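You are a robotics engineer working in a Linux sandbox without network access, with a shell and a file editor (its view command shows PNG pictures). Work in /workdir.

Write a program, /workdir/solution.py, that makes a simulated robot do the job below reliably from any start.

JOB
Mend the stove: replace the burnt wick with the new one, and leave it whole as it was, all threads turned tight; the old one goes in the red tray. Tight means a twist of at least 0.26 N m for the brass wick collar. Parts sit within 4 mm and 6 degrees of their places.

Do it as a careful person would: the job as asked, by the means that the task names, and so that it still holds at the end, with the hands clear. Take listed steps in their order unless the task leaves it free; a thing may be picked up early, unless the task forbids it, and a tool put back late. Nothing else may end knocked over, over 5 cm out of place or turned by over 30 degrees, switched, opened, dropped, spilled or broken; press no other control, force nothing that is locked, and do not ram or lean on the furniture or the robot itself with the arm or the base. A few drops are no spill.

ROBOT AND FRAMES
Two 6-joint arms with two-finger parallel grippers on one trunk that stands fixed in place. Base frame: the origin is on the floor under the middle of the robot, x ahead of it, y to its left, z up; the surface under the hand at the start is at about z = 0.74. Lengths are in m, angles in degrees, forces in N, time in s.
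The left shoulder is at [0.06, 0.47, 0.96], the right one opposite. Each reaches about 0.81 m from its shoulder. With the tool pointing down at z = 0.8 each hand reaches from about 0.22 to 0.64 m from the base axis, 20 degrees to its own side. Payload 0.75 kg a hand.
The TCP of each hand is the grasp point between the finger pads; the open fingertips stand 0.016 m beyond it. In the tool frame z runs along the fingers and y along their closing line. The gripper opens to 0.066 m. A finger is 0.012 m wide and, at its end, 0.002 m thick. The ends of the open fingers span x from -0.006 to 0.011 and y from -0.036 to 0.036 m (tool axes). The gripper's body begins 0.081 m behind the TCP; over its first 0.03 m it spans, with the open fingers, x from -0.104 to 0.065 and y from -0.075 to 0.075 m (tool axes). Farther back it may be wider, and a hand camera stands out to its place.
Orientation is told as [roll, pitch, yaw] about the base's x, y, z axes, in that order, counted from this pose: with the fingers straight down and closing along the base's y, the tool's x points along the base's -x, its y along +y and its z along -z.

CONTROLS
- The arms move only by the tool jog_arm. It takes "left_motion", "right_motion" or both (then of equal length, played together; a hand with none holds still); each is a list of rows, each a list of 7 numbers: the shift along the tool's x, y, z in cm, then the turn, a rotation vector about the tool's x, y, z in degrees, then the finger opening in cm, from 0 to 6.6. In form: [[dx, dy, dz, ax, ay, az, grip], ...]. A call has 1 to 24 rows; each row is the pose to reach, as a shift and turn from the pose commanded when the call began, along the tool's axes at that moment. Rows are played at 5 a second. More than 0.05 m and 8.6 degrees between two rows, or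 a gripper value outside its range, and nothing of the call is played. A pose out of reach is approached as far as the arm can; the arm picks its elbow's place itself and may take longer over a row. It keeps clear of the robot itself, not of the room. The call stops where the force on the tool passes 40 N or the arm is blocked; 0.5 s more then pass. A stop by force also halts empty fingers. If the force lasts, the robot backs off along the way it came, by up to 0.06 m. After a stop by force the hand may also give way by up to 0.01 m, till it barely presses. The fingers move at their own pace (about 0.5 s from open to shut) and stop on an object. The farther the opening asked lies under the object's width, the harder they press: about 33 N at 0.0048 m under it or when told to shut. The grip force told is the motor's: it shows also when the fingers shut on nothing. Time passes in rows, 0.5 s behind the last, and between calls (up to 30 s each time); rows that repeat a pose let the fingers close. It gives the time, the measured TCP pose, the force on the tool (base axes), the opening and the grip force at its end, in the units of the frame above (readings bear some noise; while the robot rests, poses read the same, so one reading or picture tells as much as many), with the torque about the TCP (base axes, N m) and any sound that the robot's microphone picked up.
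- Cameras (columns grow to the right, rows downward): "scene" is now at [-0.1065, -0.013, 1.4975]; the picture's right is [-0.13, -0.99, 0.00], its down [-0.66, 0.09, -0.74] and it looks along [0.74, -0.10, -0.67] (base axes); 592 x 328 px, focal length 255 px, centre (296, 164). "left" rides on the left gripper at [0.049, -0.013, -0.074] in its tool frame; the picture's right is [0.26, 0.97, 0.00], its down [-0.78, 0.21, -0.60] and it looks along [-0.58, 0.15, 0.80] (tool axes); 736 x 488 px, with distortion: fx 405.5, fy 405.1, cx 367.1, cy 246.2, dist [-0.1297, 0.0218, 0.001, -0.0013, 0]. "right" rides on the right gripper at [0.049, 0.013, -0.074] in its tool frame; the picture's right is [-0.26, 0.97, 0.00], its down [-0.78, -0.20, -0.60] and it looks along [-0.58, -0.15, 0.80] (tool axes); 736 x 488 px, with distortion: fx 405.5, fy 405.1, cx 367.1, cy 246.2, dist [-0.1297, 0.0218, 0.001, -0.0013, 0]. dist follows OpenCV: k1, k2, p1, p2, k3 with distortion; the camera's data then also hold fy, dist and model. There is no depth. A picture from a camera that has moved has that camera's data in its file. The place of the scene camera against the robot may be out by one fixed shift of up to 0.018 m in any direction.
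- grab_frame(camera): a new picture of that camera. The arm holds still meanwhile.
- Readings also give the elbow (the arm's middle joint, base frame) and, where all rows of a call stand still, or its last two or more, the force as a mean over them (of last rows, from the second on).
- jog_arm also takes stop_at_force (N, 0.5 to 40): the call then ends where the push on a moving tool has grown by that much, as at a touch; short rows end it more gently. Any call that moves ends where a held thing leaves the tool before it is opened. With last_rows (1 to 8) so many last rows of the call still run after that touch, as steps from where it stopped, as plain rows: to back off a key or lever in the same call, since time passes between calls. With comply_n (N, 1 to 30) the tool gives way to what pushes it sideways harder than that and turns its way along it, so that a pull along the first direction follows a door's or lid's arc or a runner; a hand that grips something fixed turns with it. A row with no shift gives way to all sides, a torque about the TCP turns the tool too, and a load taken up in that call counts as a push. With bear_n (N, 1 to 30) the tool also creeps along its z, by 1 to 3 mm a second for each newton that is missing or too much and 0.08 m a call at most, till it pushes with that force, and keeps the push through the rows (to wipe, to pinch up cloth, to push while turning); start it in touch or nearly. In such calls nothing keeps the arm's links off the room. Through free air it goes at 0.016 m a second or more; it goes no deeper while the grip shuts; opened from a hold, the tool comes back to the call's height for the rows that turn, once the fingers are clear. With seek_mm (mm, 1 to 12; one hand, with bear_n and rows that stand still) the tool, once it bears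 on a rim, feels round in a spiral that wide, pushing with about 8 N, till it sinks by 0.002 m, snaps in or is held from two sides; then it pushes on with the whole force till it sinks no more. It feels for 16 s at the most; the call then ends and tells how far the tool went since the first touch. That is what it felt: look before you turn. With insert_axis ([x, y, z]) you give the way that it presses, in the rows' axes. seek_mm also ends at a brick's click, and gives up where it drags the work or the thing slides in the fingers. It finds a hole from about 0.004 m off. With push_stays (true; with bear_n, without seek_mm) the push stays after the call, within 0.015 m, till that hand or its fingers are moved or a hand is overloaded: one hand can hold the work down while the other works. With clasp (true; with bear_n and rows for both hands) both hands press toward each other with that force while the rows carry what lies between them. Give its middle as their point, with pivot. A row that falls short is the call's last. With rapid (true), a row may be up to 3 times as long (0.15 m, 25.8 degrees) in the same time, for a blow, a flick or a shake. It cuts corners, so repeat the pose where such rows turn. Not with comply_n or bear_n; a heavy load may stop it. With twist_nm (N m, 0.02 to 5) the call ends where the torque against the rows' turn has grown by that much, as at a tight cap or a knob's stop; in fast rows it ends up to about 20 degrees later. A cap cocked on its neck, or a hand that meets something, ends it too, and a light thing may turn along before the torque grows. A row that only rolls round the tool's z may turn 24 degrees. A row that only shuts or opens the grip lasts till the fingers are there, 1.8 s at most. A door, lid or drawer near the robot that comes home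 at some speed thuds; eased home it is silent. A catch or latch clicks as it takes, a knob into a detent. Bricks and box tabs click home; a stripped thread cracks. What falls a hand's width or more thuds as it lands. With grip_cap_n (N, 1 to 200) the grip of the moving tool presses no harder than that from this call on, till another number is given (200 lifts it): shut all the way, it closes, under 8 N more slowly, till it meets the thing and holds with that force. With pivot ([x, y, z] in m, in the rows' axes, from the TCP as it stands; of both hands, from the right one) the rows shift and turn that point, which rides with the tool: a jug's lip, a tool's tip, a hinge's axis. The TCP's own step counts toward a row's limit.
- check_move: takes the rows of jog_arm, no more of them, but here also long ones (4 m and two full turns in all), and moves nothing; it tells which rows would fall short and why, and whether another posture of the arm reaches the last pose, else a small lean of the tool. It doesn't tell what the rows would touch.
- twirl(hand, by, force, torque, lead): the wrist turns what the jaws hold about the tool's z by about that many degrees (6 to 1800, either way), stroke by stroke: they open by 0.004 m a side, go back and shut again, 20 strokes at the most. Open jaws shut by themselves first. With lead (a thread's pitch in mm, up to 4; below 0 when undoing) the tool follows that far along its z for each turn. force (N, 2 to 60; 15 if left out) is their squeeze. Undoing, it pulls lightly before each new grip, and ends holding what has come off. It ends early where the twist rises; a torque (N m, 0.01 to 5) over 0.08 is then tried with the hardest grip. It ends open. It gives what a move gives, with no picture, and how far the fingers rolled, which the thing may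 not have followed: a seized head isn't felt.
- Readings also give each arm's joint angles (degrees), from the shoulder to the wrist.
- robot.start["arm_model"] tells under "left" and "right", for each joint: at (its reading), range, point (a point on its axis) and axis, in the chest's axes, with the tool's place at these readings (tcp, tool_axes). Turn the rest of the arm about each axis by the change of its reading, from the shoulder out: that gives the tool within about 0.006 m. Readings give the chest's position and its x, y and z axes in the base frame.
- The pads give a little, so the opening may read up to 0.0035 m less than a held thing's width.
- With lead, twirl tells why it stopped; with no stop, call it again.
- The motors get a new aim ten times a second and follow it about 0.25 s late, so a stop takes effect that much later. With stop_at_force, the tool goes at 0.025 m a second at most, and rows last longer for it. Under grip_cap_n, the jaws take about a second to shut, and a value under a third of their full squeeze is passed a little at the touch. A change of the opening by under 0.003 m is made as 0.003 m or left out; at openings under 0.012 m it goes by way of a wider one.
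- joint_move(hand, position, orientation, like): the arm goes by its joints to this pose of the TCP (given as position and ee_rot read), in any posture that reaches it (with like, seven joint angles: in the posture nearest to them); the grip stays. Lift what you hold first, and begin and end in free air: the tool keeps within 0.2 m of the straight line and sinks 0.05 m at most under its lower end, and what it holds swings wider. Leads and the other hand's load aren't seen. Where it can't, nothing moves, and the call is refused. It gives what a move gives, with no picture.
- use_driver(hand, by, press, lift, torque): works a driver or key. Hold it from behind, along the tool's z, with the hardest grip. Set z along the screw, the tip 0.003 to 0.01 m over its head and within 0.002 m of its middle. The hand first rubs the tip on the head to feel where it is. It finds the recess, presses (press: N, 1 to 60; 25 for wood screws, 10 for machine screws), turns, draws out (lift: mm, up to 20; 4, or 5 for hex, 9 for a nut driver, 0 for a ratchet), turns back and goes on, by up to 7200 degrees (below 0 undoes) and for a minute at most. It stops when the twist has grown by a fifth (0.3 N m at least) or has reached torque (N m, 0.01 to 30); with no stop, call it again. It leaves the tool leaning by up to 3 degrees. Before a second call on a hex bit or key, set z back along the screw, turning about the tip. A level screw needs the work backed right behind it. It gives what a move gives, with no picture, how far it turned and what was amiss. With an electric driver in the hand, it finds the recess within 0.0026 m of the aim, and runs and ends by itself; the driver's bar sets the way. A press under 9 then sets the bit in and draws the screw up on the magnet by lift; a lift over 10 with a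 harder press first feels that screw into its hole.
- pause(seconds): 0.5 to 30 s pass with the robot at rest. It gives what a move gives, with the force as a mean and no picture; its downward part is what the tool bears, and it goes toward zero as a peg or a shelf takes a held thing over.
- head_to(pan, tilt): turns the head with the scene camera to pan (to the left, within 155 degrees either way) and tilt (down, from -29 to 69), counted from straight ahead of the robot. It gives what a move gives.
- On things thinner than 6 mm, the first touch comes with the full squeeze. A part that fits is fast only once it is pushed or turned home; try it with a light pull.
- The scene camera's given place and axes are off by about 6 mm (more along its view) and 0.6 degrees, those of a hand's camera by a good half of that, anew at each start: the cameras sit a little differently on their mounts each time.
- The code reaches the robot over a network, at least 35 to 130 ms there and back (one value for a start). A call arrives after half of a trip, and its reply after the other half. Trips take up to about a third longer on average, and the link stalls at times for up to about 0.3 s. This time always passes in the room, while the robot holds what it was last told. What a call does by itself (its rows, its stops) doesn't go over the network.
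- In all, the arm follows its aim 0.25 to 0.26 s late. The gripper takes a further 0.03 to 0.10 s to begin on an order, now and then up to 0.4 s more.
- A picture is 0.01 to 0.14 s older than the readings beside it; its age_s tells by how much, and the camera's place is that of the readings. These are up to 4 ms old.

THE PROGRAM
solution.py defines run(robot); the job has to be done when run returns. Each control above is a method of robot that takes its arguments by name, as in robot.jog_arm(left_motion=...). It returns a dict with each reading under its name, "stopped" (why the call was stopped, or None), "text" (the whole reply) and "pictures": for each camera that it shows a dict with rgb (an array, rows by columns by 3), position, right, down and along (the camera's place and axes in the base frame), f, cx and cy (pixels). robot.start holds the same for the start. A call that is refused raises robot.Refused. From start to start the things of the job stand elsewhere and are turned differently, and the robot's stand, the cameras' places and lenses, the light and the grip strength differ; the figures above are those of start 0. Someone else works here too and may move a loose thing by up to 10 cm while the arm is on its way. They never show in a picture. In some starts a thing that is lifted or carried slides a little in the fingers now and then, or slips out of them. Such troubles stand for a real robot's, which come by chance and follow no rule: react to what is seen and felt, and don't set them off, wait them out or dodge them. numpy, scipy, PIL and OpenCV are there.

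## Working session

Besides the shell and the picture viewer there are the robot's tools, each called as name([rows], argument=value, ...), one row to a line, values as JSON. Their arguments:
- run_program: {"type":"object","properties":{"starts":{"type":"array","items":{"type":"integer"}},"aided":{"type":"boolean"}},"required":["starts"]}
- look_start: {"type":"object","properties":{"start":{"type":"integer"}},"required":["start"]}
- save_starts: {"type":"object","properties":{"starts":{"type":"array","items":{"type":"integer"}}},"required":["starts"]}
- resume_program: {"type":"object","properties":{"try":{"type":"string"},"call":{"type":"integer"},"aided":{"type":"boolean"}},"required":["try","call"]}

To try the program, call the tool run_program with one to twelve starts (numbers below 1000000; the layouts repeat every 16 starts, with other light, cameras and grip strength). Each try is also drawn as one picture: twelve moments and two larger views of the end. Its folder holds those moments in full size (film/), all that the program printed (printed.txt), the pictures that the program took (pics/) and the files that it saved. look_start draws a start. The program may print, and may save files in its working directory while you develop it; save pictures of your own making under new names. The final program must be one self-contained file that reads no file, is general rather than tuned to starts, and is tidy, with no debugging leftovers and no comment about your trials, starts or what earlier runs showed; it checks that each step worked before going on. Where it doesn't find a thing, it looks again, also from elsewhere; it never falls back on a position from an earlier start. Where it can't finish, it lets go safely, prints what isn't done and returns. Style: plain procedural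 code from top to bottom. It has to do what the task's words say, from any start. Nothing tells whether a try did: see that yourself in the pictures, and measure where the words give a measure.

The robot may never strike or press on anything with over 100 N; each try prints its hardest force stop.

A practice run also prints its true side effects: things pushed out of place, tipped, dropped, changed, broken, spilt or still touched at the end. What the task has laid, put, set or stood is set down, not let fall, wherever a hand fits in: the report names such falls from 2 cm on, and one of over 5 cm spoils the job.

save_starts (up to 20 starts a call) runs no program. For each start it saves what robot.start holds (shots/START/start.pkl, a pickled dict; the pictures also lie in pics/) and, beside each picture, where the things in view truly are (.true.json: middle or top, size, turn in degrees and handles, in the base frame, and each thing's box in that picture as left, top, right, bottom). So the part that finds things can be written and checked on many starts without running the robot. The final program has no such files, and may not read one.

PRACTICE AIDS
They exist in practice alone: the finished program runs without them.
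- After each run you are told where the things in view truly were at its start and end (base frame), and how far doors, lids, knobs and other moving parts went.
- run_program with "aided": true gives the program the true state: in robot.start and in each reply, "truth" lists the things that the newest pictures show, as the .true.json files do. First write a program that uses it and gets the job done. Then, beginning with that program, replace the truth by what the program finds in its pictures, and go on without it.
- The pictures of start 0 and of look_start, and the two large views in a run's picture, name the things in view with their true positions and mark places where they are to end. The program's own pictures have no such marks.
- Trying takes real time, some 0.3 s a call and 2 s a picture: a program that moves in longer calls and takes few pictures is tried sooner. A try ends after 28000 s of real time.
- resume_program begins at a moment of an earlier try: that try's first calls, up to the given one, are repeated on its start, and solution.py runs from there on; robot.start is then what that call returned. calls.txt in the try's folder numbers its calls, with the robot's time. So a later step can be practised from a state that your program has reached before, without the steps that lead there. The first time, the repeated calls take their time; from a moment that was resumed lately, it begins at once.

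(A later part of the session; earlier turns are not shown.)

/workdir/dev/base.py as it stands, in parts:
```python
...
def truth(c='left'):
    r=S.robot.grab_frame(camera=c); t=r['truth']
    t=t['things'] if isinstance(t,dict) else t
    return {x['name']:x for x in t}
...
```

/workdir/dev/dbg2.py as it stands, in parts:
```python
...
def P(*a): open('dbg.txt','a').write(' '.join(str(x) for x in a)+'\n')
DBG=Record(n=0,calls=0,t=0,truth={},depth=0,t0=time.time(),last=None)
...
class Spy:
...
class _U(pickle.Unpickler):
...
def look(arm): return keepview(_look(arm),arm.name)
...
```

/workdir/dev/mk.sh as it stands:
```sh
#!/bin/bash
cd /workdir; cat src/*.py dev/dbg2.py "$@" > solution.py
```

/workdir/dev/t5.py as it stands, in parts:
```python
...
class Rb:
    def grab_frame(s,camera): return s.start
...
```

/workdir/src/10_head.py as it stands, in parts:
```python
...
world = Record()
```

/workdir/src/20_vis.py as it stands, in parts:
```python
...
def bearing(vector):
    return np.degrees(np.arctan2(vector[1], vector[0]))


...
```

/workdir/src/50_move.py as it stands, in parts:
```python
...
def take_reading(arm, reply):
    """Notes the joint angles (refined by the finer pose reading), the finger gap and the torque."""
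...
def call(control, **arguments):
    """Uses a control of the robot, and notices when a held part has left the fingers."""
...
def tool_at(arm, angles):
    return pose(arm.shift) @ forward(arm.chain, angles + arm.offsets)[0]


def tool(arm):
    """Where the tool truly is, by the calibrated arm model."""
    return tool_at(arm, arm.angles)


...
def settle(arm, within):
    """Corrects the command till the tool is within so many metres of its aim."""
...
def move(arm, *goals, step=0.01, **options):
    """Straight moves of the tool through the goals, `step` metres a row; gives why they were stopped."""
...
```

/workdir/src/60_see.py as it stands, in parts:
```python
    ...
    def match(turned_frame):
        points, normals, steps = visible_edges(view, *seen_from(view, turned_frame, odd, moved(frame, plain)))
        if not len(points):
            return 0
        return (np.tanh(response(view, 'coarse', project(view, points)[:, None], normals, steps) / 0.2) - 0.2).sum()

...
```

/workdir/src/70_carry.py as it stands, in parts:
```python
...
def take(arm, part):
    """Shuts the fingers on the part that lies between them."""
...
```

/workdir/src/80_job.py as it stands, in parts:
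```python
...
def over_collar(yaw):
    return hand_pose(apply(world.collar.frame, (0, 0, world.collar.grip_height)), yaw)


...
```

```bash
cd /workdir && cat > dev/cut.sh <<'E'
#!/bin/bash
# usage: cut.sh run from-pattern to-pattern
awk -v a="$2" -v b="$3" 'index($0,a){f=1} f&&b!=""&&index($0,b)&&!index($0,a){exit} f' /workdir/runs/$1/dbg.txt | sed -e 's/  */ /g' -e 's/\[ /[/g' -e 's/left,//' -e 's/,\.//g' -e 's/ real [0-9]*//' | cut -c1-${4:-190}
E
chmod +x dev/cut.sh; dev/cut.sh 017_start1 'unscrew_collar(' 'bring(burnt' | grep -v '^ look\|let_go'
```

```text
unscrew_collar(left) [call 111 t 225]
 grip_collar(-160.0) [call 111 t 225]
 travel(.) -> calls 1 p=[551.4 249.4 880.3] err=[0.9 -1.4 -1. ] 0.1deg F=[0.4 -0.9 1.2] Tz=0.07 gap=62.5 q6=-1.4
 observe(.,tank) -> True sh 0.61 n 268 moved [0.4 -0.4 0.3] [-0. -0.1 0. ] at [551.4 250.5 739.8] tilt 0.1 truth d=[12. -1. -28.] tilt 0 yaw -90.0
 observe(.,wick collar) -> True sh 0.84 n 161 moved [-0.1 0. -0.2] [0. 0.4 0. ] at [551. 250.5 803.6] tilt 0.3 truth d=[1. 0. 0.] tilt 0 yaw -90.0
 move(.) -> calls 1 p=[549.5 251.1 843.4] err=[-1.7 0.7 -2.2] 0.5deg F=[-1. 1.3 -0.7] Tz=-0.02 gap=62.5 q6=-1.5
 roll(-158.38) -> calls 1 p=[550.6 251.2 843.5] err=[-0.4 0.7 -2.1] 0.8deg F=[-1.4 0.5 -0.8] Tz=0.0 gap=62.5 q6=-159.2
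 observe(.,tank) -> True sh 0.54 n 275 moved [0.7 0.3 0.8] [-0. -1. -0.5] at [552.6 250.8 740.3] tilt 1.0 truth d=[13. -0. -27.] tilt 0 yaw -90.0
 observe(.,wick collar) -> True sh 0.75 n 169 moved [0. 0. 0.] [0.1 -0.1 0. ] at [551.4 250.9 804.2] tilt 0.7 truth d=[1. 1. 1.] tilt 0 yaw -90.0
 move(.) -> calls 1 p=[551.3 250.6 842.9] err=[0.4 -0.3 -3.3] 0.3deg F=[1.7 -1. 0.7] Tz=0.0 gap=62.5 q6=-160.0
 settle(0.001) -> calls 2 p=[551.1 250.5 845.8] err=[0.2 -0.4 -0.4] 0.2deg F=[2.3 -0.3 0.3] Tz=-0.01 gap=62.5 q6=-160.0
 set_fingers(0.0,200.0) -> calls 1 p=[551.2 250.8 845.9] err=[0.3 -0. -0.3] 0.1deg F=[-1.2 0.8 -0.7] Tz=-0.01 gap=47.1 q6=-160.0
 collar_height() -> -0.14
 roll(18.0,{'step': 3, 'wait': 4, 'bear_n': 8}) -> calls 1 p=[552.7 251.3 844.5] err=[0. 0. 0.] 0.0deg F=[-4.6 2. 8. ] Tz=-0.09 gap=47.1 q6=-142.3
 roll(302.3201,{'step': 15}) -> calls 1 p=[551.8 250.5 844.3] err=[-0.9 -0.8 -0.2] 0.5deg F=[-3.2 1.9 9.6] Tz=-0.11 gap=47.1 q6=159.6
 grip_collar(-160.0) [call 122 t 248]
 set_fingers(6.4) -> calls 1 p=[552.4 250.1 841.4] err=[0.6 -0.4 -2.9] 0.2deg F=[-2. 0.1 1.6] Tz=-0.03 gap=64.2 q6=159.8
 roll(-319.6125) -> calls 1 p=[552.1 249.7 839.2] err=[0.4 -0.8 -5.1] 1.3deg F=[1.3 -0.2 1.3] Tz=0.05 gap=64.2 q6=-158.8
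 observe(.,tank) -> False sh 0.26 n 140 moved [-3.3 0.1 0.5] [-0.2 0.2 0.1] at [552.6 250.8 740.3] tilt 1.0 truth d=[13. -0. -27.] tilt 0 yaw -90.0
 observe(.,wick collar) -> True sh 0.70 n 175 moved [-0.9 0.7 3.4] [0.6 0.5 0. ] at [551.3 251.3 806.1] tilt 0.6 truth d=[1. 1. 1.] tilt 0 yaw -133.0
 move(.) -> calls 1 p=[548.1 249.3 837.3] err=[-2.8 -1.9 -10.8] 0.8deg F=[-2.6 -0.1 0.7] Tz=-0.03 gap=64.2 q6=-159.6
 settle(0.001) -> calls 5 p=[552.1 251.6 849.7] err=[1.3 0.4 1.7] 0.2deg F=[0.6 -0.8 -0.4] Tz=-0.01 gap=64.2 q6=-160.1
 set_fingers(0.0,200.0) -> calls 1 p=[551.9 250.7 849.9] err=[1.1 -0.5 1.8] 0.2deg F=[-1.1 0.2 -0.5] Tz=-0.04 gap=46.9 q6=-160.2
 collar_height() -> 1.74
 roll(320.0954,{'step': 15}) -> calls 1 p=[551.7 250.2 851.3] err=[0.8 -1.1 3.2] 0.7deg F=[1.9 -0.6 1.2] Tz=-0.05 gap=46.7 q6=159.3
 grip_collar(-160.0) [call 134 t 272]
 set_fingers(6.4) -> calls 1 p=[552.5 249.6 847.9] err=[0.8 -0.6 -3.4] 0.4deg F=[-0.6 0.6 0.5] Tz=-0.06 gap=63.8 q6=159.7
 roll(-319.3286) -> calls 1 p=[550.6 249.7 845. ] err=[-1.1 -0.4 -6.3] 0.9deg F=[-2.7 1.2 0. ] Tz=0.03 gap=63.8 q6=-159.1
 observe(.,tank) -> True sh 0.46 n 247 moved [-1.6 0. 1.3] [0.3 -0.5 -0.4] at [551.4 251. 740.8] tilt 0.6 truth d=[12. -0. -27.] tilt 0 yaw -90.0
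 observe(.,wick collar) -> True sh 0.76 n 211 moved [0.3 0. 0.2] [0. -0.5 0. ] at [551.4 250.9 808.1] tilt 0.6 truth d=[1. 1. 1.] tilt 0 yaw -173.0
 move(.) -> calls 1 p=[550. 250.1 841.5] err=[-1. -0.7 -8.6] 0.5deg F=[-0.7 -0.1 -0.5] Tz=-0.01 gap=63.8 q6=-159.7
 settle(0.001) -> calls 5 p=[549.5 251.3 849.8] err=[-1.5 0.4 -0.3] 0.4deg F=[-1.3 0.2 -1.7] Tz=0.0 gap=63.8 q6=-160.2
 set_fingers(0.0,200.0) -> calls 1 p=[549.9 250.8 849.7] err=[-1.1 -0.1 -0.4] 0.3deg F=[-0.8 -0.2 -0.2] Tz=0.0 gap=46.5 q6=-160.2
 collar_height() -> 3.33
 roll(320.03,{'step': 15}) -> calls 1 p=[550.5 251.5 851.7] err=[-0.5 0.5 1.6] 0.8deg F=[-6.7 3. 0.6] Tz=-0.09 gap=46.5 q6=159.3
 grip_collar(-160.0) [call 146 t 296]
 set_fingers(6.4) -> calls 1 p=[551.4 250.8 850.1] err=[0.9 -0.7 -1.6] 0.6deg F=[1.1 0.1 0.9] Tz=0.0 gap=64.4 q6=159.6
 roll(-319.2551) -> calls 1 p=[550.9 250.9 846.1] err=[0.4 -0.5 -5.6] 1.0deg F=[-1.2 0.6 0.5] Tz=0.02 gap=64.4 q6=-159.1
 observe(.,tank) -> True sh 0.51 n 284 moved [-0.6 0.4 0.7] [0.5 -0.5 -0.1] at [551. 251.7 740.1] tilt 0.7 truth d=[12. 0. -27.] tilt 0 yaw -90.0
 observe(.,wick collar) -> True sh 0.79 n 238 moved [0.1 0.1 0.1] [0.2 -0.2 0. ] at [551.6 251.2 809.6] tilt 0.6 truth d=[1. 1. 1.] tilt 0 yaw 147.0
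 move(.) -> calls 1 p=[549.9 250.7 841.6] err=[-1.3 -0.4 -10.1] 0.6deg F=[0.1 -0.5 -0.5] Tz=0.03 gap=64.4 q6=-159.8
 settle(0.001) -> calls 5 p=[551.7 251.8 853. ] err=[0.5 0.7 1.4] 0.0deg F=[-1.6 0.5 -1.8] Tz=0.0 gap=64.4 q6=-160.1
 set_fingers(0.0,200.0) -> calls 1 p=[551.9 250.7 853. ] err=[0.8 -0.4 1.4] 0.2deg F=[-3.8 1.3 -0.1] Tz=0.01 gap=46.5 q6=-160.1
 collar_height() -> 5.47
 roll(320.031,{'step': 15}) -> calls 1 p=[551.7 249.8 854.1] err=[0.5 -1.4 2.5] 0.6deg F=[1.5 -0.2 0. ] Tz=-0.02 gap=46.5 q6=159.5
 collar_is_free(left) [call 158 t 320]
 move(.,{'step': 0.004}) -> calls 1 p=[551.3 250. 864.8] err=[-0.3 0.2 -3.3] 0.1deg F=[4. -3. -1.4] Tz=-0.01 gap=46.5 q6=159.6
 observe(.,tank) -> True sh 0.47 n 95 moved [0.7 -1.1 2.2] [0.4 0.1 0.6] at [551.7 250.9 742.3] tilt 1.0 truth d=[12. -1. -25.] tilt 0 yaw -90.0
 collar_height() -> 15.12
 collar_is_free(left) -> True
 lift_off(left) [call 160 t 322]
 move(.,{'step': 0.007}) -> calls 1 p=[549.7 249.4 927.2] err=[-1.9 -0.4 -0.4] 0.2deg F=[-2.7 1.5 -2.4] Tz=0.07 gap=46.5 q6=159.5
 settle(0.005) -> calls 0 p=[549.7 249.4 927.2] err=[-1.9 -0.4 -0.4] 0.2deg F=[-2.7 1.5 -2.4] Tz=0.07 gap=46.5 q6=159.5
bring(wick collar,table) [call 161 t 326]
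 set_down(table) [call 161 t 326]
 travel(.) -> calls 2 p=[363.6 236.6 803. ] err=[4.1 -4.7 0.1] 0.3deg F=[1.3 -1.8 -2.3] Tz=-0.01 gap=46.5 q6=-1.5
 observe_held(.,left) -> True sh 0.81 n 227 moved [0.8 -0.1 -0.3] [0.1 -0.5 0. ] at [365.2 235.7 759.3] tilt 0.7 truth d=[1. 3. -0.] tilt 0 yaw -69.0
 lower(.,0.0) [call 164 t 334]
 move(.) -> calls 1 p=[361.5 237.8 788.4] err=[2.5 -3.6 -0.7] 0.1deg F=[1. -0.7 -2. ] Tz=-0.01 gap=46.5 q6=-1.9
 settle(0.002) -> calls 1 p=[360.2 242.1 788.4] err=[1.2 0.7 -0.8] 0.2deg F=[0.2 0.6 -0.7] Tz=-0.03 gap=46.5 q6=-2.6
 move(.,{'step': 0.004}) -> calls 1 p=[362.5 240.5 782.6] err=[3.6 -0.9 4.5] 0.8deg F=[0.5 2. 5.7] Tz=-0.06 gap=46.5 q6=-2.0
 lower(.,0.0) -> True
 set_fingers(6.4) -> calls 1 p=[361.2 238.7 776. ] err=[-1.4 -1.8 -6.6] 0.2deg F=[0. 0.8 1.6] Tz=-0.07 gap=64.4 q6=-1.6
 move(.) -> calls 1 p=[357.8 238.2 800.6] err=[-3.3 -0.5 -10.5] 0.9deg F=[-1.3 1.3 -1.2] Tz=0.02 gap=64.4 q6=-1.5
 observe(.,wick collar) -> True sh 0.79 n 225 moved [-0.7 -0.3 0.4] [0.6 1. 0. ] at [363. 239.3 739.4] tilt 0.3 truth d=[1. 2. -0.] tilt 0 yaw -69.0
 in_place wick collar table True [3. -1.2 -0.1] [0.2 0.2 22.6]
```

```bash
cd /workdir && dev/cut.sh 017_start1 'bring(wick collar,tank' 'bring(flame' | grep -v '^ look\|let_go'
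```

```text
bring(wick collar,tank) [call 215 t 430]
 plan_carry(wick collar,tank) -> left lean 0
 pick_up(wick collar) [call 215 t 430]
 travel(.) -> calls 1 p=[365.4 234.8 807.4] err=[-0.2 -2.5 -9. ] 0.5deg F=[1. -1.3 -0.4] Tz=0.03 gap=64.0 q6=-1.7
 observe(.,wick collar) -> True sh 0.78 n 206 moved [-0.2 0. -0.1] [-0. 0.1 0. ] at [362.7 239.3 739.3] tilt 0.4 truth d=[1. 2. -0.] tilt 0 yaw -69.0
 move(.) -> calls 1 p=[362.7 235.5 771.7] err=[-2.7 -1.8 -9.6] 0.8deg F=[0.6 0.2 -0.5] Tz=-0.01 gap=64.0 q6=-1.5
 settle(0.0013) -> calls 3 p=[365.4 237.6 782.1] err=[0. 0.3 0.8] 0.4deg F=[-2.9 2. 0.2] Tz=0.01 gap=64.0 q6=-1.6
 set_fingers(0.0,200.0) -> calls 1 p=[366.1 237.4 782.3] err=[0.7 0.1 1. ] 0.2deg F=[-3. 0.2 0.4] Tz=-0.01 gap=46.5 q6=-1.6
 lift_off(left) [call 222 t 444]
 move(.,{'step': 0.007}) -> calls 1 p=[366.6 236.5 803.1] err=[1.2 -0.8 0.5] 0.4deg F=[0.3 -1.1 -1.4] Tz=0.0 gap=46.5 q6=-1.7
 settle(0.005) -> calls 0 p=[366.6 236.5 803.1] err=[1.2 -0.8 0.5] 0.4deg F=[0.3 -1.1 -1.4] Tz=0.0 gap=46.5 q6=-1.7
 set_down(tank) [call 223 t 446]
 travel(.) -> calls 1 p=[552. 254.7 925.8] err=[-0.6 4.5 1.5] 0.3deg F=[1.2 -0.3 -0.4] Tz=-0.01 gap=46.5 q6=-2.0
 observe_held(.,left) -> True sh 0.81 n 230 moved [0.5 0.1 0.4] [-0.2 -0.5 -0.1] at [549.6 255.7 883.1] tilt 1.0 truth d=[1. 1. 1.] tilt 1 yaw -56.0
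 observe(.,tank) -> True sh 0.72 n 109 moved [-0.1 -0.8 1.2] [-0. -0.3 0.1] at [549.9 250.3 740.7] tilt 0.3 truth d=[11. -1. -27.] tilt 0 yaw -90.0
 lower(.,0.039) [call 225 t 450]
 move(.) -> calls 1 p=[552.1 252.4 901.2] err=[-0.3 3.1 2.8] 0.4deg F=[-2.1 1.3 -1. ] Tz=0.01 gap=46.5 q6=-1.5
 settle(0.0008) -> calls 4 p=[552.6 249. 898.9] err=[0.2 -0.2 0.6] 0.2deg F=[-2.1 0.8 -0.2] Tz=-0.01 gap=46.5 q6=-1.6
 move(.,{'step': 0.004}) -> calls 1 p=[554.6 247.8 881.3] err=[2.2 -1.4 -0. ] 0.5deg F=[4.5 -3. -0.4] Tz=0.0 gap=46.5 q6=-1.7
 move(.,{'step': 0.004}) -> calls 1 p=[555.3 248.8 853.7] err=[2.9 -0.5 5.3] 0.7deg F=[-3.6 1.1 1.2] Tz=-0.06 gap=46.5 q6=-1.8
 lower(.,0.039) -> True
 set_fingers(6.4) -> calls 1 p=[556.5 249.1 848.5] err=[1.2 0.4 -5.3] 0.2deg F=[-1.1 0.5 0.5] Tz=0.04 gap=63.6 q6=-1.9
 move(.) -> calls 1 p=[554.9 249.3 869.5] err=[-1.6 0.2 -13.9] 1.0deg F=[-2.2 1.4 -0.7] Tz=0.0 gap=63.6 q6=-1.8
 observe(.,tank) -> True sh 0.41 n 224 moved [-1.8 0.8 0.3] [-0. 0. -0.3] at [548.2 251.1 739.8] tilt 0.0 truth d=[9. 0. -28.] tilt 0 yaw -90.0
 observe(.,wick collar) -> True sh 0.69 n 179 moved [-0. -0. -0.1] [0.4 1.1 0. ] at [551.1 250.6 810. ] tilt 0.4 truth d=[1. 1. 1.] tilt 0 yaw -56.0
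 in_place wick collar tank True [2.9 -0.5 0.2] [0.2 0.3 35.2]
screw_on_collar(left) [call 236 t 471]
 grip_collar(160.0) [call 236 t 471]
 travel(.) -> calls 1 p=[550. 248.9 875.4] err=[-1.4 -1.6 -11.6] 0.6deg F=[0.1 -0.5 -0.1] Tz=0.03 gap=63.6 q6=-1.5
 observe(.,tank) -> True sh 0.45 n 230 moved [0.2 -0.2 0.2] [-0. 0.1 -0.3] at [548.3 250.9 739.7] tilt 0.1 truth d=[9. -0. -28.] tilt 0 yaw -90.0
 observe(.,wick collar) -> True sh 0.73 n 175 moved [-0. 0. 0.1] [0. -0.2 -0. ] at [551.3 250.4 809.9] tilt 0.3 truth d=[1. 0. 0.] tilt 0 yaw -56.0
 move(.) -> calls 1 p=[549.8 250.8 843.5] err=[-1.6 0.4 -8.4] 0.5deg F=[-2.2 1.1 -0.2] Tz=-0.01 gap=63.6 q6=-1.6
 roll(161.6184) -> calls 1 p=[550.1 250.3 843.3] err=[-1.2 -0.2 -8.6] 0.5deg F=[-3.2 1.7 -0.4] Tz=0.0 gap=63.6 q6=159.7
 observe(.,tank) -> True sh 0.49 n 334 moved [0.6 0.3 0.3] [-0.3 -0.5 -0.1] at [549.1 251. 739.8] tilt 0.5 truth d=[10. 0. -28.] tilt 0 yaw -90.0
 observe(.,wick collar) -> True sh 0.78 n 248 moved [0. 0. 0.] [0. -0.1 -0. ] at [551.6 250.9 810.1] tilt 0.3 truth d=[1. 1. 1.] tilt 0 yaw -56.0
 move(.) -> calls 1 p=[550.1 250. 842.7] err=[-1.2 -1. -9.3] 0.6deg F=[0.6 -0.3 0.1] Tz=0.0 gap=63.6 q6=160.2
 settle(0.001) -> calls 3 p=[551.4 251.5 852.5] err=[0. 0.6 0.5] 0.2deg F=[-4. 1.2 -0.3] Tz=0.0 gap=63.6 q6=159.7
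 set_fingers(0.0,200.0) -> calls 1 p=[550.9 251.3 853. ] err=[-0.5 0.4 0.9] 0.3deg F=[0.5 0.1 2.7] Tz=0.0 gap=46.5 q6=159.7
 collar_height() -> 6.28
 roll(-320.0,{'step': 14, 'bear_n': 3, 'twist_nm': 0.15}) -> calls 1 p=[550.6 250.7 851.1] err=[0. 0. 0.] 0.0deg F=[-7.2 3.5 0.1] Tz=0.06 gap=46.5 q6=-159.5
 grip_collar(160.0) [call 247 t 494]
 set_fingers(6.4) -> calls 1 p=[551.8 250.4 851.4] err=[1.2 -0.2 0.3] 0.3deg F=[-6.8 2. 0.3] Tz=0.05 gap=64.4 q6=-159.7
 roll(319.4847) -> calls 1 p=[552.9 250.6 850.7] err=[2.3 -0.1 -0.3] 1.4deg F=[0.8 -0.8 1.3] Tz=-0.01 gap=64.4 q6=158.6
 observe(.,tank) -> True sh 0.45 n 297 moved [-0.1 0.5 0.7] [-0.4 -0.4 -0. ] at [549.3 251.4 740.1] tilt 0.6 truth d=[10. 1. -27.] tilt 0 yaw -90.0
 observe(.,wick collar) -> True sh 0.77 n 213 moved [-0. -0. 0.] [-0.1 0. 0. ] at [551.7 251.2 808.5] tilt 0.3 truth d=[2. 1. 1.] tilt 0 yaw -15.0
 move(.) -> calls 1 p=[552.3 253.4 847.9] err=[0.9 2.2 -2.7] 0.7deg F=[-3.6 1.6 -0.1] Tz=-0.03 gap=64.4 q6=159.1
 settle(0.001) -> calls 5 p=[550.6 250.8 850.6] err=[-0.8 -0.4 0. ] 0.2deg F=[-2.1 1.8 0. ] Tz=0.02 gap=64.4 q6=159.8
 set_fingers(0.0,200.0) -> calls 1 p=[550.9 251.2 850.7] err=[-0.5 0. 0.1] 0.2deg F=[1.5 0.4 0.2] Tz=-0.03 gap=46.9 q6=159.8
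 collar_height() -> 4.38
 roll(-320.0,{'step': 14, 'bear_n': 3, 'twist_nm': 0.15}) -> calls 1 p=[551.4 252.6 848.7] err=[0. 0. 0.] 0.0deg F=[-3.8 2. 8.1] Tz=0.06 gap=46.5 q6=-159.4
 grip_collar(160.0) [call 259 t 519]
 set_fingers(6.4) -> calls 1 p=[552.8 251.5 847.8] err=[1.4 -1.1 -0.9] 0.6deg F=[-4.6 1.7 0.2] Tz=0.03 gap=63.6 q6=-159.9
 roll(319.4189) -> calls 1 p=[553.7 251.6 846.9] err=[2.3 -1. -1.8] 1.5deg F=[0.4 0.5 0.2] Tz=-0.06 gap=63.6 q6=158.7
 observe(.,tank) -> True sh 0.40 n 269 moved [1.3 0.6 0.8] [-0.2 -0.4 -2.8] at [550.8 251.9 740.2] tilt 0.4 truth d=[10. -1. -27.] tilt 0 yaw -92.0
 observe(.,wick collar) -> True sh 0.77 n 205 moved [-0. -0.3 0.1] [-0.6 0.1 -0. ] at [553.7 252.8 806.7] tilt 0.3 truth d=[1. 1. 0.] tilt 0 yaw 31.0
 move(.) -> calls 1 p=[554.7 252. 842.3] err=[1.3 -0.8 -6.4] 0.7deg F=[0.5 -0.4 -1.5] Tz=-0.03 gap=63.6 q6=159.1
 settle(0.001) -> calls 1 p=[553.6 253. 848.4] err=[0.1 0.1 -0.3] 0.2deg F=[0.9 0.8 -0.1] Tz=0.04 gap=63.6 q6=159.6
 set_fingers(0.0,200.0) -> calls 1 p=[554.4 251.6 848.3] err=[1. -1.3 -0.4] 0.4deg F=[2.1 -0.6 0.5] Tz=0.01 gap=46.7 q6=159.6
 collar_height() -> 2.48
 roll(-320.0,{'step': 7, 'bear_n': 3, 'twist_nm': 0.15}) -> calls 2 p=[555.4 252.6 845.4] err=[0. 0. 0.] 0.0deg F=[-0.5 0.1 4. ] Tz=0.1 gap=46.5 q6=-159.8
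 grip_collar(160.0) [call 268 t 543]
 set_fingers(6.4) -> calls 1 p=[555.4 252.5 845. ] err=[-0. -0. -0.4] 0.3deg F=[-1. 1.4 0.9] Tz=0.04 gap=64.4 q6=-160.0
 roll(319.7725) -> calls 1 p=[554.9 252.3 842.8] err=[-0.6 -0.3 -2.5] 1.4deg F=[-0.1 1. -0.1] Tz=-0.05 gap=64.4 q6=158.7
 observe(.,tank) -> False sh 0.30 n 192 moved [-0.8 0.3 -0.9] [-0.2 -0.2 -0.2] at [550.8 251.9 740.2] tilt 0.4 truth d=[10. -1. -27.] tilt 0 yaw -92.0
 observe(.,wick collar) -> True sh 0.75 n 178 moved [-0.2 -0.3 1.3] [0.1 0.2 0. ] at [553.9 252.5 805. ] tilt 0.4 truth d=[1. 1. 1.] tilt 0 yaw 75.0
 move(.) -> calls 1 p=[551.1 251.4 842.5] err=[-2.5 -1.2 -4.5] 1.1deg F=[-2.1 0.7 -0.3] Tz=-0.02 gap=64.4 q6=159.4
 settle(0.001) -> calls 2 p=[554.1 252.4 846.7] err=[0.4 -0.2 -0.4] 0.2deg F=[0.9 -0.6 -0.3] Tz=0.02 gap=64.4 q6=160.3
 set_fingers(0.0,200.0) -> calls 1 p=[554.2 252. 846.7] err=[0.6 -0.6 -0.3] 0.2deg F=[-1.3 0.9 0.2] Tz=-0.02 gap=46.9 q6=160.3
 collar_height() -> 0.78
 # 277 jog_arm stopped: stopped in row 22 (left hand): the torque grew by the amount asked; the commanded pose is now the measured one {}
 roll(-320.0,{'step': 7, 'bear_n': 3, 'twist_nm': 0.15}) -> stopped in row 22 (left hand): the torque grew by the amount asked; the commanded pose is now the measured one calls 1 p=[553. 252
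 grip_collar(30.0) [call 277 t 563]
 set_fingers(6.4) -> calls 1 p=[552.9 253. 846. ] err=[-0. 0.2 -0.1] 0.5deg F=[1.1 -1.2 -0.1] Tz=-0.01 gap=64.4 q6=18.3
 roll(12.2855) -> calls 1 p=[552.9 253.1 845.9] err=[-0.1 0.3 -0.1] 0.5deg F=[0.4 -1.1 -0.2] Tz=-0.03 gap=64.4 q6=30.5
 observe(.,tank) -> True sh 0.41 n 241 moved [0.3 0.2 0.7] [-0.1 -0.5 -1. ] at [551.3 252. 740.2] tilt 0.5 truth d=[10. -1. -27.] tilt 0 yaw -92.0
 observe(.,wick collar) -> True sh 0.77 n 178 moved [0. 0. 0.] [0. -0.1 -0. ] at [554.1 252.4 804.3] tilt 0.2 truth d=[1. 0. 1.] tilt 0 yaw -62.0
 move(.) -> calls 1 p=[553.7 253. 844.2] err=[-0.4 0.5 -2.1] 0.8deg F=[2.8 -0.1 -0.3] Tz=-0.07 gap=64.4 q6=30.9
 settle(0.001) -> calls 5 p=[555.3 250.5 847. ] err=[1.2 -2. 0.7] 0.5deg F=[3.9 -1.4 -0.3] Tz=0.0 gap=64.4 q6=30.1
 set_fingers(0.0,200.0) -> calls 1 p=[555.3 253. 846.3] err=[1.2 0.4 0. ] 0.3deg F=[0.9 0.3 0.3] Tz=-0.06 gap=47.1 q6=30.2
 # 289 jog_arm stopped: stopped in row 18 (left hand): the torque grew by the amount asked; the commanded pose is now the measured one {}
 roll(-60.0,{'step': 1.5, 'wait': 5, 'bear_n': 10, 'twist_nm': 0.35}) -> stopped in row 18 (left hand): the torque grew by the amount asked; the commanded pose is now the measured one calls 
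 set_fingers(6.4) -> calls 1 p=[557.5 252.4 841.6] err=[-0.3 0.3 0. ] 0.3deg F=[-1.3 1.5 -0.6] Tz=-0.04 gap=63.6 q6=13.4
 move(.) -> calls 1 p=[556.4 252.4 868.3] err=[-1.1 0. -8.3] 0.5deg F=[6.6 -3.6 -0.2] Tz=0.03 gap=63.6 q6=13.6
 observe(.,tank) -> True sh 0.46 n 242 moved [0.9 0.4 2.5] [0.1 -0.1 -0.7] at [552.3 252.5 742. ] tilt 0.2 truth d=[11. -1. -25.] tilt 0 yaw -92.0
 observe(.,wick collar) -> True sh 0.85 n 160 moved [-4.2 0.6 2.3] [0.1 0.7 -0. ] at [554. 252.6 803.7] tilt 0.1 truth d=[1. 1. 0.] tilt 0 yaw -67.0
```

```bash
cd /workdir && for s in 1 0 7; do echo == $s; dev/cut.sh 017_start$s 'screw_on_collar' 'bring(flame' 400 | grep 'roll(-\|observe(.,wick c\|observe(.,tank' | sed -e 's/stopped in row \([0-9]*\).*measured one/STOP\1/' -e 's/moved.*truth//' | tail -12; done; grep -n "twist_nm" runs/017_start1/calls.txt | cut -c1-300 | tail -3
```

```text
== 1
 roll(-320.0,{'step': 14, 'bear_n': 3, 'twist_nm': 0.15}) -> calls 1 p=[551.4 252.6 848.7] err=[0. 0. 0.] 0.0deg F=[-3.8 2. 8.1] Tz=0.06 gap=46.5 q6=-159.4
 observe(.,tank) -> True sh 0.40 n 269  d=[10. -1. -27.] tilt 0 yaw -92.0
 observe(.,wick collar) -> True sh 0.77 n 205  d=[1. 1. 0.] tilt 0 yaw 31.0
 roll(-320.0,{'step': 7, 'bear_n': 3, 'twist_nm': 0.15}) -> calls 2 p=[555.4 252.6 845.4] err=[0. 0. 0.] 0.0deg F=[-0.5 0.1 4. ] Tz=0.1 gap=46.5 q6=-159.8
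 observe(.,tank) -> False sh 0.30 n 192  d=[10. -1. -27.] tilt 0 yaw -92.0
 observe(.,wick collar) -> True sh 0.75 n 178  d=[1. 1. 1.] tilt 0 yaw 75.0
 roll(-320.0,{'step': 7, 'bear_n': 3, 'twist_nm': 0.15}) -> STOP22 calls 1 p=[553. 252.8 846. ] err=[0. 0. 0.] 0.0deg F=[1.5 0.3 1.1] Tz=-0.23 gap=46.5 q6=17.7
 observe(.,tank) -> True sh 0.41 n 241  d=[10. -1. -27.] tilt 0 yaw -92.0
 observe(.,wick collar) -> True sh 0.77 n 178  d=[1. 0. 1.] tilt 0 yaw -62.0
 roll(-60.0,{'step': 1.5, 'wait': 5, 'bear_n': 10, 'twist_nm': 0.35}) -> STOP18 calls 1 p=[557.8 252.1 841.6] err=[0. 0. 0.] 0.0deg F=[-1.9 0.2 1.2] Tz=-0.04 gap=46.5 q6=13.1
 observe(.,tank) -> True sh 0.46 n 242  d=[11. -1. -25.] tilt 0 yaw -92.0
 observe(.,wick collar) -> True sh 0.85 n 160  d=[1. 1. 0.] tilt 0 yaw -67.0
== 0
 roll(-320.0,{'step': 7, 'bear_n': 3, 'twist_nm': 0.15}) -> calls 2 p=[549.5 148.3 846.3] err=[0. 0. 0.] 0.0deg F=[-9.6 8. 1.1] Tz=0.09 gap=46.8 q6=-159.2
 observe(.,tank) -> True sh 0.39 n 243  d=[8. -4. -24.] tilt 0 yaw -91.0
 observe(.,wick collar) -> True sh 0.79 n 204  d=[-1. -3. 1.] tilt 0 yaw 27.0
 roll(-320.0,{'step': 7, 'bear_n': 3, 'twist_nm': 0.15}) -> calls 2 p=[551.7 149.1 846. ] err=[0. 0. 0.] 0.0deg F=[2. 0.7 10.7] Tz=0.1 gap=46.3 q6=-159.3
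 observe(.,tank) -> False sh 0.26 n 160  d=[7. -5. -24.] tilt 0 yaw -92.0
 observe(.,wick collar) -> True sh 0.75 n 184  d=[-1. -3. 1.] tilt 0 yaw 68.0
 roll(-320.0,{'step': 7, 'bear_n': 3, 'twist_nm': 0.15}) -> STOP23 calls 1 p=[552.2 149.1 848.4] err=[0. 0. 0.] 0.0deg F=[6.2 -3.7 4.2] Tz=-0.27 gap=46.3 q6=11.9
 observe(.,tank) -> True sh 0.35 n 203  d=[8. -3. -25.] tilt 0 yaw -92.0
 observe(.,wick collar) -> True sh 0.78 n 179  d=[-1. -2. 1.] tilt 0 yaw -76.0
 roll(-60.0,{'step': 1.5, 'wait': 5, 'bear_n': 10, 'twist_nm': 0.35}) -> STOP10 calls 1 p=[552.6 149.6 853.4] err=[0. 0. 0.] 0.0deg F=[-5.8 4.5 -1.7] Tz=-0.03 gap=46.6 q6=25.0
 observe(.,tank) -> True sh 0.61 n 296  d=[9. -3. -25.] tilt 0 yaw -92.0
 observe(.,wick collar) -> True sh 0.86 n 153  d=[-0. -2. 1.] tilt 0 yaw -81.0
== 7
 roll(-320.0,{'step': 7, 'bear_n': 3, 'twist_nm': 0.15}) -> calls 2 p=[548.7 251.2 850. ] err=[0. 0. 0.] 0.0deg F=[-7.2 4.5 5. ] Tz=0.06 gap=46.4 q6=-159.5
 observe(.,tank) -> True sh 0.53 n 337  d=[12. -0. -25.] tilt 0 yaw -90.0
 observe(.,wick collar) -> True sh 0.76 n 190  d=[1. 1. 0.] tilt 0 yaw 30.0
 roll(-320.0,{'step': 7, 'bear_n': 3, 'twist_nm': 0.15}) -> calls 2 p=[553.5 252. 846.5] err=[0. 0. 0.] 0.0deg F=[-3.7 2. 6.9] Tz=0.09 gap=46.4 q6=-159.1
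 observe(.,tank) -> False sh 0.24 n 143  d=[10. -2. -25.] tilt 0 yaw -92.0
 observe(.,wick collar) -> True sh 0.65 n 145  d=[1. 1. 1.] tilt 0 yaw 74.0
 roll(-320.0,{'step': 7, 'bear_n': 3, 'twist_nm': 0.15}) -> STOP23 calls 1 p=[553.1 251.9 845.4] err=[0. 0. 0.] 0.0deg F=[-2.4 1.3 0.3] Tz=-0.23 gap=46.4 q6=8.1
 observe(.,tank) -> True sh 0.43 n 235  d=[8. -2. -24.] tilt 0 yaw -92.0
 observe(.,wick collar) -> True sh 0.84 n 161  d=[0. 1. 1.] tilt 0 yaw -72.0
 roll(-60.0,{'step': 1.5, 'wait': 5, 'bear_n': 10, 'twist_nm': 0.35}) -> STOP11 calls 1 p=[551.9 252.2 844.7] err=[0. 0. 0.] 0.0deg F=[-3.2 0.7 1. ] Tz=-0.12 gap=46.4 q6=23.9
 observe(.,tank) -> True sh 0.48 n 240  d=[11. -1. -25.] tilt 0 yaw -92.0
 observe(.,wick collar) -> True sh 0.90 n 171  d=[1. 1. 1.] tilt 0 yaw -76.0
```

```bash
cd /workdir && for s in 1 0 7 15; do echo == $s; grep -h "observe" runs/017_start$s/dbg.txt | awk '{print}' | sed -e 's/^ *//' | python3 -c "
import sys,re,collections
d=collections.defaultdict(list)
for l in sys.stdin:
    m=re.match(r'(observe\w*)\(\.,([^,)]*).*-> (\w+) sh ([\d.]+) n (\d+)',l)
    if m: d[m[1][7:]+' '+m[2]].append(m[4][1:]+('!' if m[3]=='False' else ''))
for k,v in d.items(): print(k,' '.join(v))
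"; grep '!!' runs/017_start$s/dbg.txt | cut -c1-150; done
```

```text
== 1
 tank .54 .56 .85 .67 .75 .61 .54 .26! .46 .51 .47 .65 .75 .63 .72 .41 .45 .49 .45 .40 .30! .41 .46 .78 .73 .57 .74 .64 .48 .59 .50
 pan rest .38 .68 .65 .41
_held left .69 .31! .87 .78 .83 .81 .90 .68 .81 .77 .81 .72 .62 .75
 top plate .77 .60 .62 .77
 chimney .86 .87 .88 .87
 burner cone .64 .76 .73 .68
 flame spreader .89 .93 .93 .94
 wick collar .84 .75 .70 .76 .79 .79 .78 .69 .73 .78 .77 .77 .75 .77 .85
 burnt wick .80 .77
 red tray .97 .67
 new wick .67 .75
== 0
 tank .49 .49 .47 .47 .49 .69 .83 .66 .78 .60 .57 .39 .51 .49 .41 .57 .82 .67 .77 .56 .58 .49 .35! .39 .26! .35 .61 .59 .80 .54 .54 .54 .75 .78 .77 .76 .76 .76 .76 .76 .77 .46 .46 .55 .51
 pan rest .34! .34! .34! .31! .35 .67 .69 .33!
_held left .71 .23! .83 .69 .80 .76 .86 .67 .72 .77 .73 .75 .84 .83 .83 .80 .83 .57 .65
 top plate .77 .60 .59 .79
 chimney .87 .88 .88 .87 .87 .87 .86 .86 .86 .86 .86 .87
 burner cone .61 .70 .68 .70 .73 .69
 flame spreader .94 .87 .85 .93
 wick collar .87 .78 .72 .76 .81 .77 .79 .76 .75 .81 .79 .79 .75 .78 .86
 burnt wick .81 .74 .74 .78
_held right .92
 red tray .71 .44
 new wick .68 .74
    !! pick_up(left,pan rest,.) the pan rest is not where it was
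    !! pick_up(left,pan rest,.) the pan rest is not where it was
    !! pick_up(left,pan rest,.) the pan rest is not where it was
    !! pick_up(left,pan rest,.) the pan rest is not where it was
    !! set_down(left,top plate) the pan rest did not stay where it was set
    !! find(pan rest) the pan rest is nowhere to be found
== 7
 tank .50 .50 .51 .50 .50 .51 .71 .89 .66 .79 .65 .55 .45 .42 .50 .56 .58 .73 .55 .75 .73 .75 .50 .55 .53 .24! .43 .48 .82 .64 .59 .77 .66 .51 .59 .45 .58 .61 .45
 pan rest .33! .32! .34! .31! .35! .36 .69 .70 .38 .41 .40
_held left .73 .52 .87 .76 .69 .80 .83 .70 .77 .87 .79 .77 .64 .63 .68
 top plate .76 .62 .61 .75
 chimney .89 .88 .87 .86
 burner cone .64 .78 .73 .71
 flame spreader .94 .94 .95 .92
 wick collar .84 .77 .74 .72 .77 .79 .79 .84 .84 .73 .81 .76 .65 .84 .90
 burnt wick .83 .93
 red tray .87 .73
 new wick .73 .77
    !! pick_up(left,pan rest,.) the pan rest is not where it was
    !! pick_up(left,pan rest,.) the pan rest is not where it was
    !! pick_up(left,pan rest,.) the pan rest is not where it was
    !! pick_up(left,pan rest,.) the pan rest is not where it was
    !! pick_up(left,pan rest,.) the pan rest is not where it was
== 15
 tank .51 .53 .52 .53 .53 .53
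 pan rest .28! .31! .33! .30! .33! .29!
    !! pick_up(left,pan rest,.) the pan rest is not where it was
    !! pick_up(left,pan rest,.) the pan rest is not where it was
    !! pick_up(left,pan rest,.) the pan rest is not where it was
    !! pick_up(left,pan rest,.) the pan rest is not where it was
    !! pick_up(left,pan rest,.) the pan rest is not where it was
    !! pick_up(left,pan rest,.) the pan rest is not where it was
  !! bring(pan rest,table) the pan rest could not be set on the table
```

```bash
cd /workdir && grep -n "look.*call 2[78]" runs/017_start1/dbg.txt; sed -n 275,292p runs/017_start1/calls.txt | cut -c1-200
cat >> dev/dbg2.py <<'E'
def load_view_state(robot,path):
    import io
    d=pickle.load(open(path,'rb'));vars(world).update(_U(io.BytesIO(d['world'])).load());world.robot=Spy(robot);DBG.calls=d['call'];DBG.n=int(os.path.basename(path)[:3])
    for a in world.arms.values():
        if a.name+'_position' in robot.start: take_reading(a,robot.start)
def ty(n):
    return next((f"{x.get('yaw')}/{x['centre']}" for k,x in DBG.truth.items() if n in k and 'centre' in x),None)
E
```

```text
390:    look 44 left call 272
403:    look 45 left call 281
275 554.7 s jog_arm
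276 556.2 s jog_arm
277 563.0 s jog_arm
278 563.8 s jog_arm
279 565.4 s jog_arm
280 566.4 s jog_arm
281 566.4 s grab_frame
282 568.5 s jog_arm
283 570.3 s jog_arm
284 572.1 s jog_arm
285 573.9 s jog_arm
286 575.7 s jog_arm
287 577.5 s jog_arm
288 579.0 s jog_arm
289 585.1 s jog_arm
290 585.9 s jog_arm
291 587.5 s jog_arm
292 589.9 s jog_arm
```

```bash
cd /workdir && cat > dev/x1.py <<'E'

def run(robot):
    load_view_state(robot,'/workdir/runs/017_start1/v/045.pkl');arm=world.worker
    look(arm);P('start',ty('collar'),ty('tank'))
    move(arm, over_collar(bearing(-tool_at(arm, arm.aim)[:3, 0])));settle(arm,0.001);take(arm,world.collar)
    def step(d,press):
        rows=[[0,0,0,0,0,d,0]]*4
        r=call('jog_arm',left_motion=rows,bear_n=press)
        world.robot.grab_frame(camera='left')
        P(f"d {d} q6 {arm.angles[5]:.1f} z {tool(arm)[2,3]*1000:.1f} Tz {arm.torque[2]} F {arm.force} gap {arm.gap} collar {ty('collar')} tank {ty('tank')}",r['text'][:0],r['stopped'])
    for k in range(3): step(0,12)
    for k in range(8): step(-3,12)
    for k in range(26): step(2,12)
    for k in range(10): step(2,25)
    for k in range(16): step(-2,25)
E
bash dev/mk.sh dev/x1.py
```

```text
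(no output)
```

resume_program(try="017_start1", call=281, aided=true)

```text
start 1: the program ran to its end; ended at 670 s after 133 calls; force stops 0; side effects: stove guide is still touched; picture: runs/018_start1/film.png
truly, at the start (base frame, m): new wick middle [0.537, 0.062, 0.763], turned 105.0 degrees; flame spreader middle [0.55, 0.25, 0.86], turned -90.0 degrees; burner cone middle [0.55, 0.25, 0.844], turned -90.0 degrees; stove chimney middle [0.55, 0.25, 0.85], turned -90.0 degrees; stove top plate middle [0.55, 0.25, 0.902], turned -90.0 degrees; iron pan rest middle [0.55, 0.25, 0.913], turned -90.0 degrees; stove scrap top [0.359, -0.046, 0.744], turned -51.0 degrees; red tray middle [0.359, -0.046, 0.755], turned -51.0 degrees; paraffin stove tank middle [0.539, 0.251, 0.799], turned -90.0 degrees
truly, at the end (base frame, m): new wick middle [0.553, 0.251, 0.838], turned 118.0 degrees; flame spreader middle [0.39, 0.337, 0.76], turned -88.0 degrees; burner cone middle [0.461, 0.43, 0.781], turned -71.0 degrees; stove chimney middle [0.393, 0.646, 0.794], turned -37.0 degrees; stove top plate middle [0.618, 0.731, 0.75], turned -42.0 degrees; iron pan rest middle [0.6, 0.52, 0.754], turned -39.0 degrees; brass wick collar middle [0.553, 0.252, 0.829], turned -73.0 degrees; burnt wick middle [0.36, -0.049, 0.767], turned -131.0 degrees; stove scrap top [0.36, -0.048, 0.744], turned -51.0 degrees; paraffin stove tank middle [0.541, 0.253, 0.799], turned -93.0 degrees; paraffin stove leaflet middle [0.867, 0.258, 0.873], turned -85.0 degrees; red tray middle [0.36, -0.048, 0.755], turned -51.0 degrees
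```

```bash
cd /workdir && grep -v 'look\|move\|settle' runs/018_start1/dbg.txt | sed -e 's/  */ /g' -e 's/gap [0-9.]* //' -e 's/\/\[0.5[45][0-9]*, 0.25[0-9]*, / /g' -e 's/ None$//'| cut -c1-130
```

```text
start -62.0 0.829] -92.0 0.799]
set_fingers(left,0.0,200.0) -> calls 1 p=[554.5 252.6 846.4] err=[0.7 0. 0.1] 0.2deg F=[ 2. -1.6 -0.2] Tz=0.04 gap=47.1 q6=30.0
d 0 q6 30.0 z 845.0 Tz 0.06 F [-2.2 1.3 11.3] collar -62.0 0.829] tank -92.0 0.799]
d 0 q6 30.0 z 844.4 Tz 0.08 F [-7.8 3.1 11.6] collar -62.0 0.829] tank -92.0 0.799]
d 0 q6 30.0 z 843.6 Tz 0.01 F [-7.4 3.9 12.5] collar -62.0 0.829] tank -92.0 0.799]
d -3 q6 32.8 z 842.6 Tz 0.04 F [-4.5 2.3 12.4] collar -62.0 0.829] tank -92.0 0.799]
d -3 q6 35.8 z 841.9 Tz -0.07 F [-3.3 1.4 15.1] collar -62.0 0.829] tank -92.0 0.799]
d -3 q6 38.0 z 841.9 Tz -0.23 F [-3.1 2. 14.5] collar -61.0 0.829] tank -92.0 0.799]
d -3 q6 41.4 z 841.8 Tz -0.11 F [-5.9 3.3 12.5] collar -57.0 0.829] tank -92.0 0.799]
d -3 q6 44.1 z 841.7 Tz -0.12 F [-5.1 3.1 14.4] collar -55.0 0.829] tank -92.0 0.799]
d -3 q6 47.4 z 841.7 Tz -0.09 F [-5.2 3.9 12.6] collar -51.0 0.829] tank -92.0 0.799]
d -3 q6 50.4 z 841.7 Tz -0.13 F [-6.4 3.4 10.5] collar -48.0 0.829] tank -92.0 0.799]
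d -3 q6 53.3 z 841.7 Tz -0.16 F [-5.8 3.6 14.9] collar -45.0 0.829] tank -92.0 0.799]
d 2 q6 52.4 z 842.0 Tz 0.07 F [-6.9 4.6 12.3] collar -46.0 0.829] tank -92.0 0.799]
d 2 q6 50.2 z 841.8 Tz 0.1 F [-4.9 2.7 14.1] collar -49.0 0.829] tank -92.0 0.799]
d 2 q6 48.3 z 841.9 Tz 0.03 F [-6.2 3.6 13.6] collar -50.0 0.829] tank -92.0 0.799]
d 2 q6 46.4 z 842.0 Tz 0.09 F [-4.7 1.9 13.4] collar -52.0 0.829] tank -92.0 0.799]
d 2 q6 44.3 z 841.6 Tz 0.08 F [-5.8 2.8 13.2] collar -54.0 0.829] tank -92.0 0.799]
d 2 q6 42.3 z 841.6 Tz 0.09 F [-5.4 1.9 13.4] collar -57.0 0.829] tank -92.0 0.799]
d 2 q6 40.2 z 841.7 Tz 0.18 F [-5.2 3.2 13.2] collar -59.0 0.829] tank -92.0 0.799]
d 2 q6 38.5 z 841.9 Tz 0.17 F [-1.3 1.1 15.3] collar -60.0 0.829] tank -92.0 0.799]
d 2 q6 36.5 z 841.9 Tz 0.27 F [-1.4 1.1 12.6] collar -62.0 0.829] tank -92.0 0.799]
d 2 q6 34.8 z 841.9 Tz 0.28 F [-1.2 0. 13.9] collar -64.0 0.829] tank -92.0 0.799]
d 2 q6 32.8 z 842.0 Tz 0.4 F [ 0.2 -0.3 12.7] collar -66.0 0.829] tank -92.0 0.799]
d 2 q6 31.2 z 841.8 Tz 0.49 F [-3.2 0. 12.4] collar -68.0 0.829] tank -92.0 0.799]
d 2 q6 29.6 z 841.9 Tz 0.63 F [-3.1 1.3 14.8] collar -69.0 0.829] tank -92.0 0.799]
d 2 q6 27.7 z 841.6 Tz 0.71 F [-2.5 -0.2 14.6] collar -71.0 0.829] tank -92.0 0.799]
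d 2 q6 25.7 z 841.8 Tz 0.76 F [-6. 1.6 10.2] collar -71.0 0.829] tank -92.0 0.799]
d 2 q6 23.2 z 841.7 Tz 0.54 F [-4.5 0.6 12.7] collar -72.0 0.829] tank -92.0 0.799]
d 2 q6 21.4 z 842.2 Tz 0.5 F [-3.9 0.8 13.5] collar -72.0 0.829] tank -93.0 0.799]
d 2 q6 19.0 z 842.1 Tz 0.55 F [ 1.8 -0.9 14.2] collar -72.0 0.829] tank -93.0 0.799]
d 2 q6 16.6 z 841.9 Tz 0.25 F [ 0.9 0.7 11. ] collar -72.0 0.829] tank -93.0 0.799]
d 2 q6 14.8 z 842.1 Tz 0.29 F [-1.9 0.5 11.6] collar -72.0 0.829] tank -93.0 0.799]
d 2 q6 12.8 z 842.1 Tz 0.24 F [ 4. -1.6 14.1] collar -72.0 0.829] tank -93.0 0.799]
d 2 q6 11.0 z 842.2 Tz 0.4 F [ 4.3 -1.5 12.4] collar -72.0 0.829] tank -93.0 0.799]
d 2 q6 9.0 z 842.1 Tz 0.42 F [ 6. -2.9 13.5] collar -72.0 0.829] tank -93.0 0.799]
d 2 q6 7.2 z 842.0 Tz 0.63 F [ 4. -3. 11.2] collar -72.0 0.829] tank -93.0 0.799]
d 2 q6 5.5 z 842.2 Tz 0.54 F [ 1.8 -2.1 12. ] collar -73.0 0.829] tank -93.0 0.799]
d 2 q6 2.8 z 842.0 Tz 0.25 F [ 1. -1.1 13.6] collar -73.0 0.829] tank -93.0 0.799]
d 2 q6 1.0 z 841.6 Tz 0.46 F [-3.9 0.7 26. ] collar -73.0 0.829] tank -93.0 0.799]
d 2 q6 -0.5 z 841.9 Tz 0.7 F [-10.2 3.4 25.7] collar -73.0 0.829] tank -93.0 0.799]
d 2 q6 -4.0 z 841.8 Tz 0.12 F [-8.2 1.8 25.5] collar -73.0 0.829] tank -93.0 0.799]
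d 2 q6 -5.5 z 841.8 Tz 0.16 F [-7.1 2.4 24.5] collar -73.0 0.829] tank -93.0 0.799]
d 2 q6 -7.2 z 841.8 Tz 0.08 F [-6.1 1.4 27.7] collar -73.0 0.829] tank -93.0 0.799]
d 2 q6 -9.5 z 841.8 Tz 0.23 F [-6.9 1.4 25.7] collar -73.0 0.829] tank -93.0 0.799]
d 2 q6 -11.4 z 841.8 Tz 0.25 F [-5.2 0.5 26.6] collar -73.0 0.829] tank -93.0 0.799]
d 2 q6 -13.3 z 841.9 Tz 0.28 F [-3.7 -0.4 26. ] collar -73.0 0.829] tank -93.0 0.799]
d 2 q6 -16.0 z 841.9 Tz -0.09 F [-1.3 -0.7 26.1] collar -73.0 0.829] tank -93.0 0.799]
d 2 q6 -17.3 z 842.0 Tz 0.18 F [-4.3 0.6 24.8] collar -73.0 0.829] tank -93.0 0.799]
d -2 q6 -16.9 z 842.1 Tz -0.28 F [-3.6 -0.2 27.8] collar -73.0 0.829] tank -93.0 0.799]
d -2 q6 -14.6 z 842.2 Tz -0.19 F [-2.3 -0.1 25.6] collar -73.0 0.829] tank -93.0 0.799]
d -2 q6 -12.8 z 842.3 Tz -0.38 F [-4.1 0.8 23. ] collar -73.0 0.829] tank -93.0 0.799]
d -2 q6 -10.3 z 841.9 Tz -0.06 F [-1.7 0.2 27.1] collar -73.0 0.829] tank -93.0 0.799]
d -2 q6 -8.9 z 842.2 Tz -0.35 F [-0.7 0. 24. ] collar -73.0 0.829] tank -93.0 0.799]
d -2 q6 -6.6 z 842.1 Tz -0.27 F [-3.3 0.8 25.5] collar -73.0 0.829] tank -93.0 0.799]
d -2 q6 -4.7 z 842.4 Tz -0.2 F [-2.9 0.6 25.6] collar -73.0 0.829] tank -93.0 0.799]
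d -2 q6 -2.8 z 842.3 Tz -0.23 F [ 1.9 -0.7 27.6] collar -73.0 0.829] tank -93.0 0.799]
d -2 q6 -0.7 z 842.3 Tz -0.1 F [-0.7 -0.2 23.8] collar -73.0 0.829] tank -93.0 0.799]
d -2 q6 1.4 z 842.6 Tz -0.09 F [ 2.3 -0.7 26.8] collar -73.0 0.829] tank -93.0 0.799]
d -2 q6 3.7 z 842.4 Tz -0.01 F [ 3.8 -0.9 27.6] collar -73.0 0.829] tank -93.0 0.799]
d -2 q6 5.2 z 842.8 Tz -0.23 F [ 3.3 -0.8 24.5] collar -73.0 0.829] tank -93.0 0.799]
d -2 q6 7.3 z 842.8 Tz -0.29 F [ 3.6 -0.7 25.3] collar -73.0 0.829] tank -93.0 0.799]
d -2 q6 9.0 z 842.8 Tz -0.25 F [ 7.3 -1.3 28.3] collar -73.0 0.829] tank -93.0 0.799]
d -2 q6 11.7 z 843.1 Tz 0.03 F [ 4.4 -1. 23.6] collar -73.0 0.829] tank -93.0 0.799]
d -2 q6 13.4 z 843.0 Tz -0.14 F [ 7.3 -1.1 26.5] collar -73.0 0.829] tank -93.0 0.799]
```

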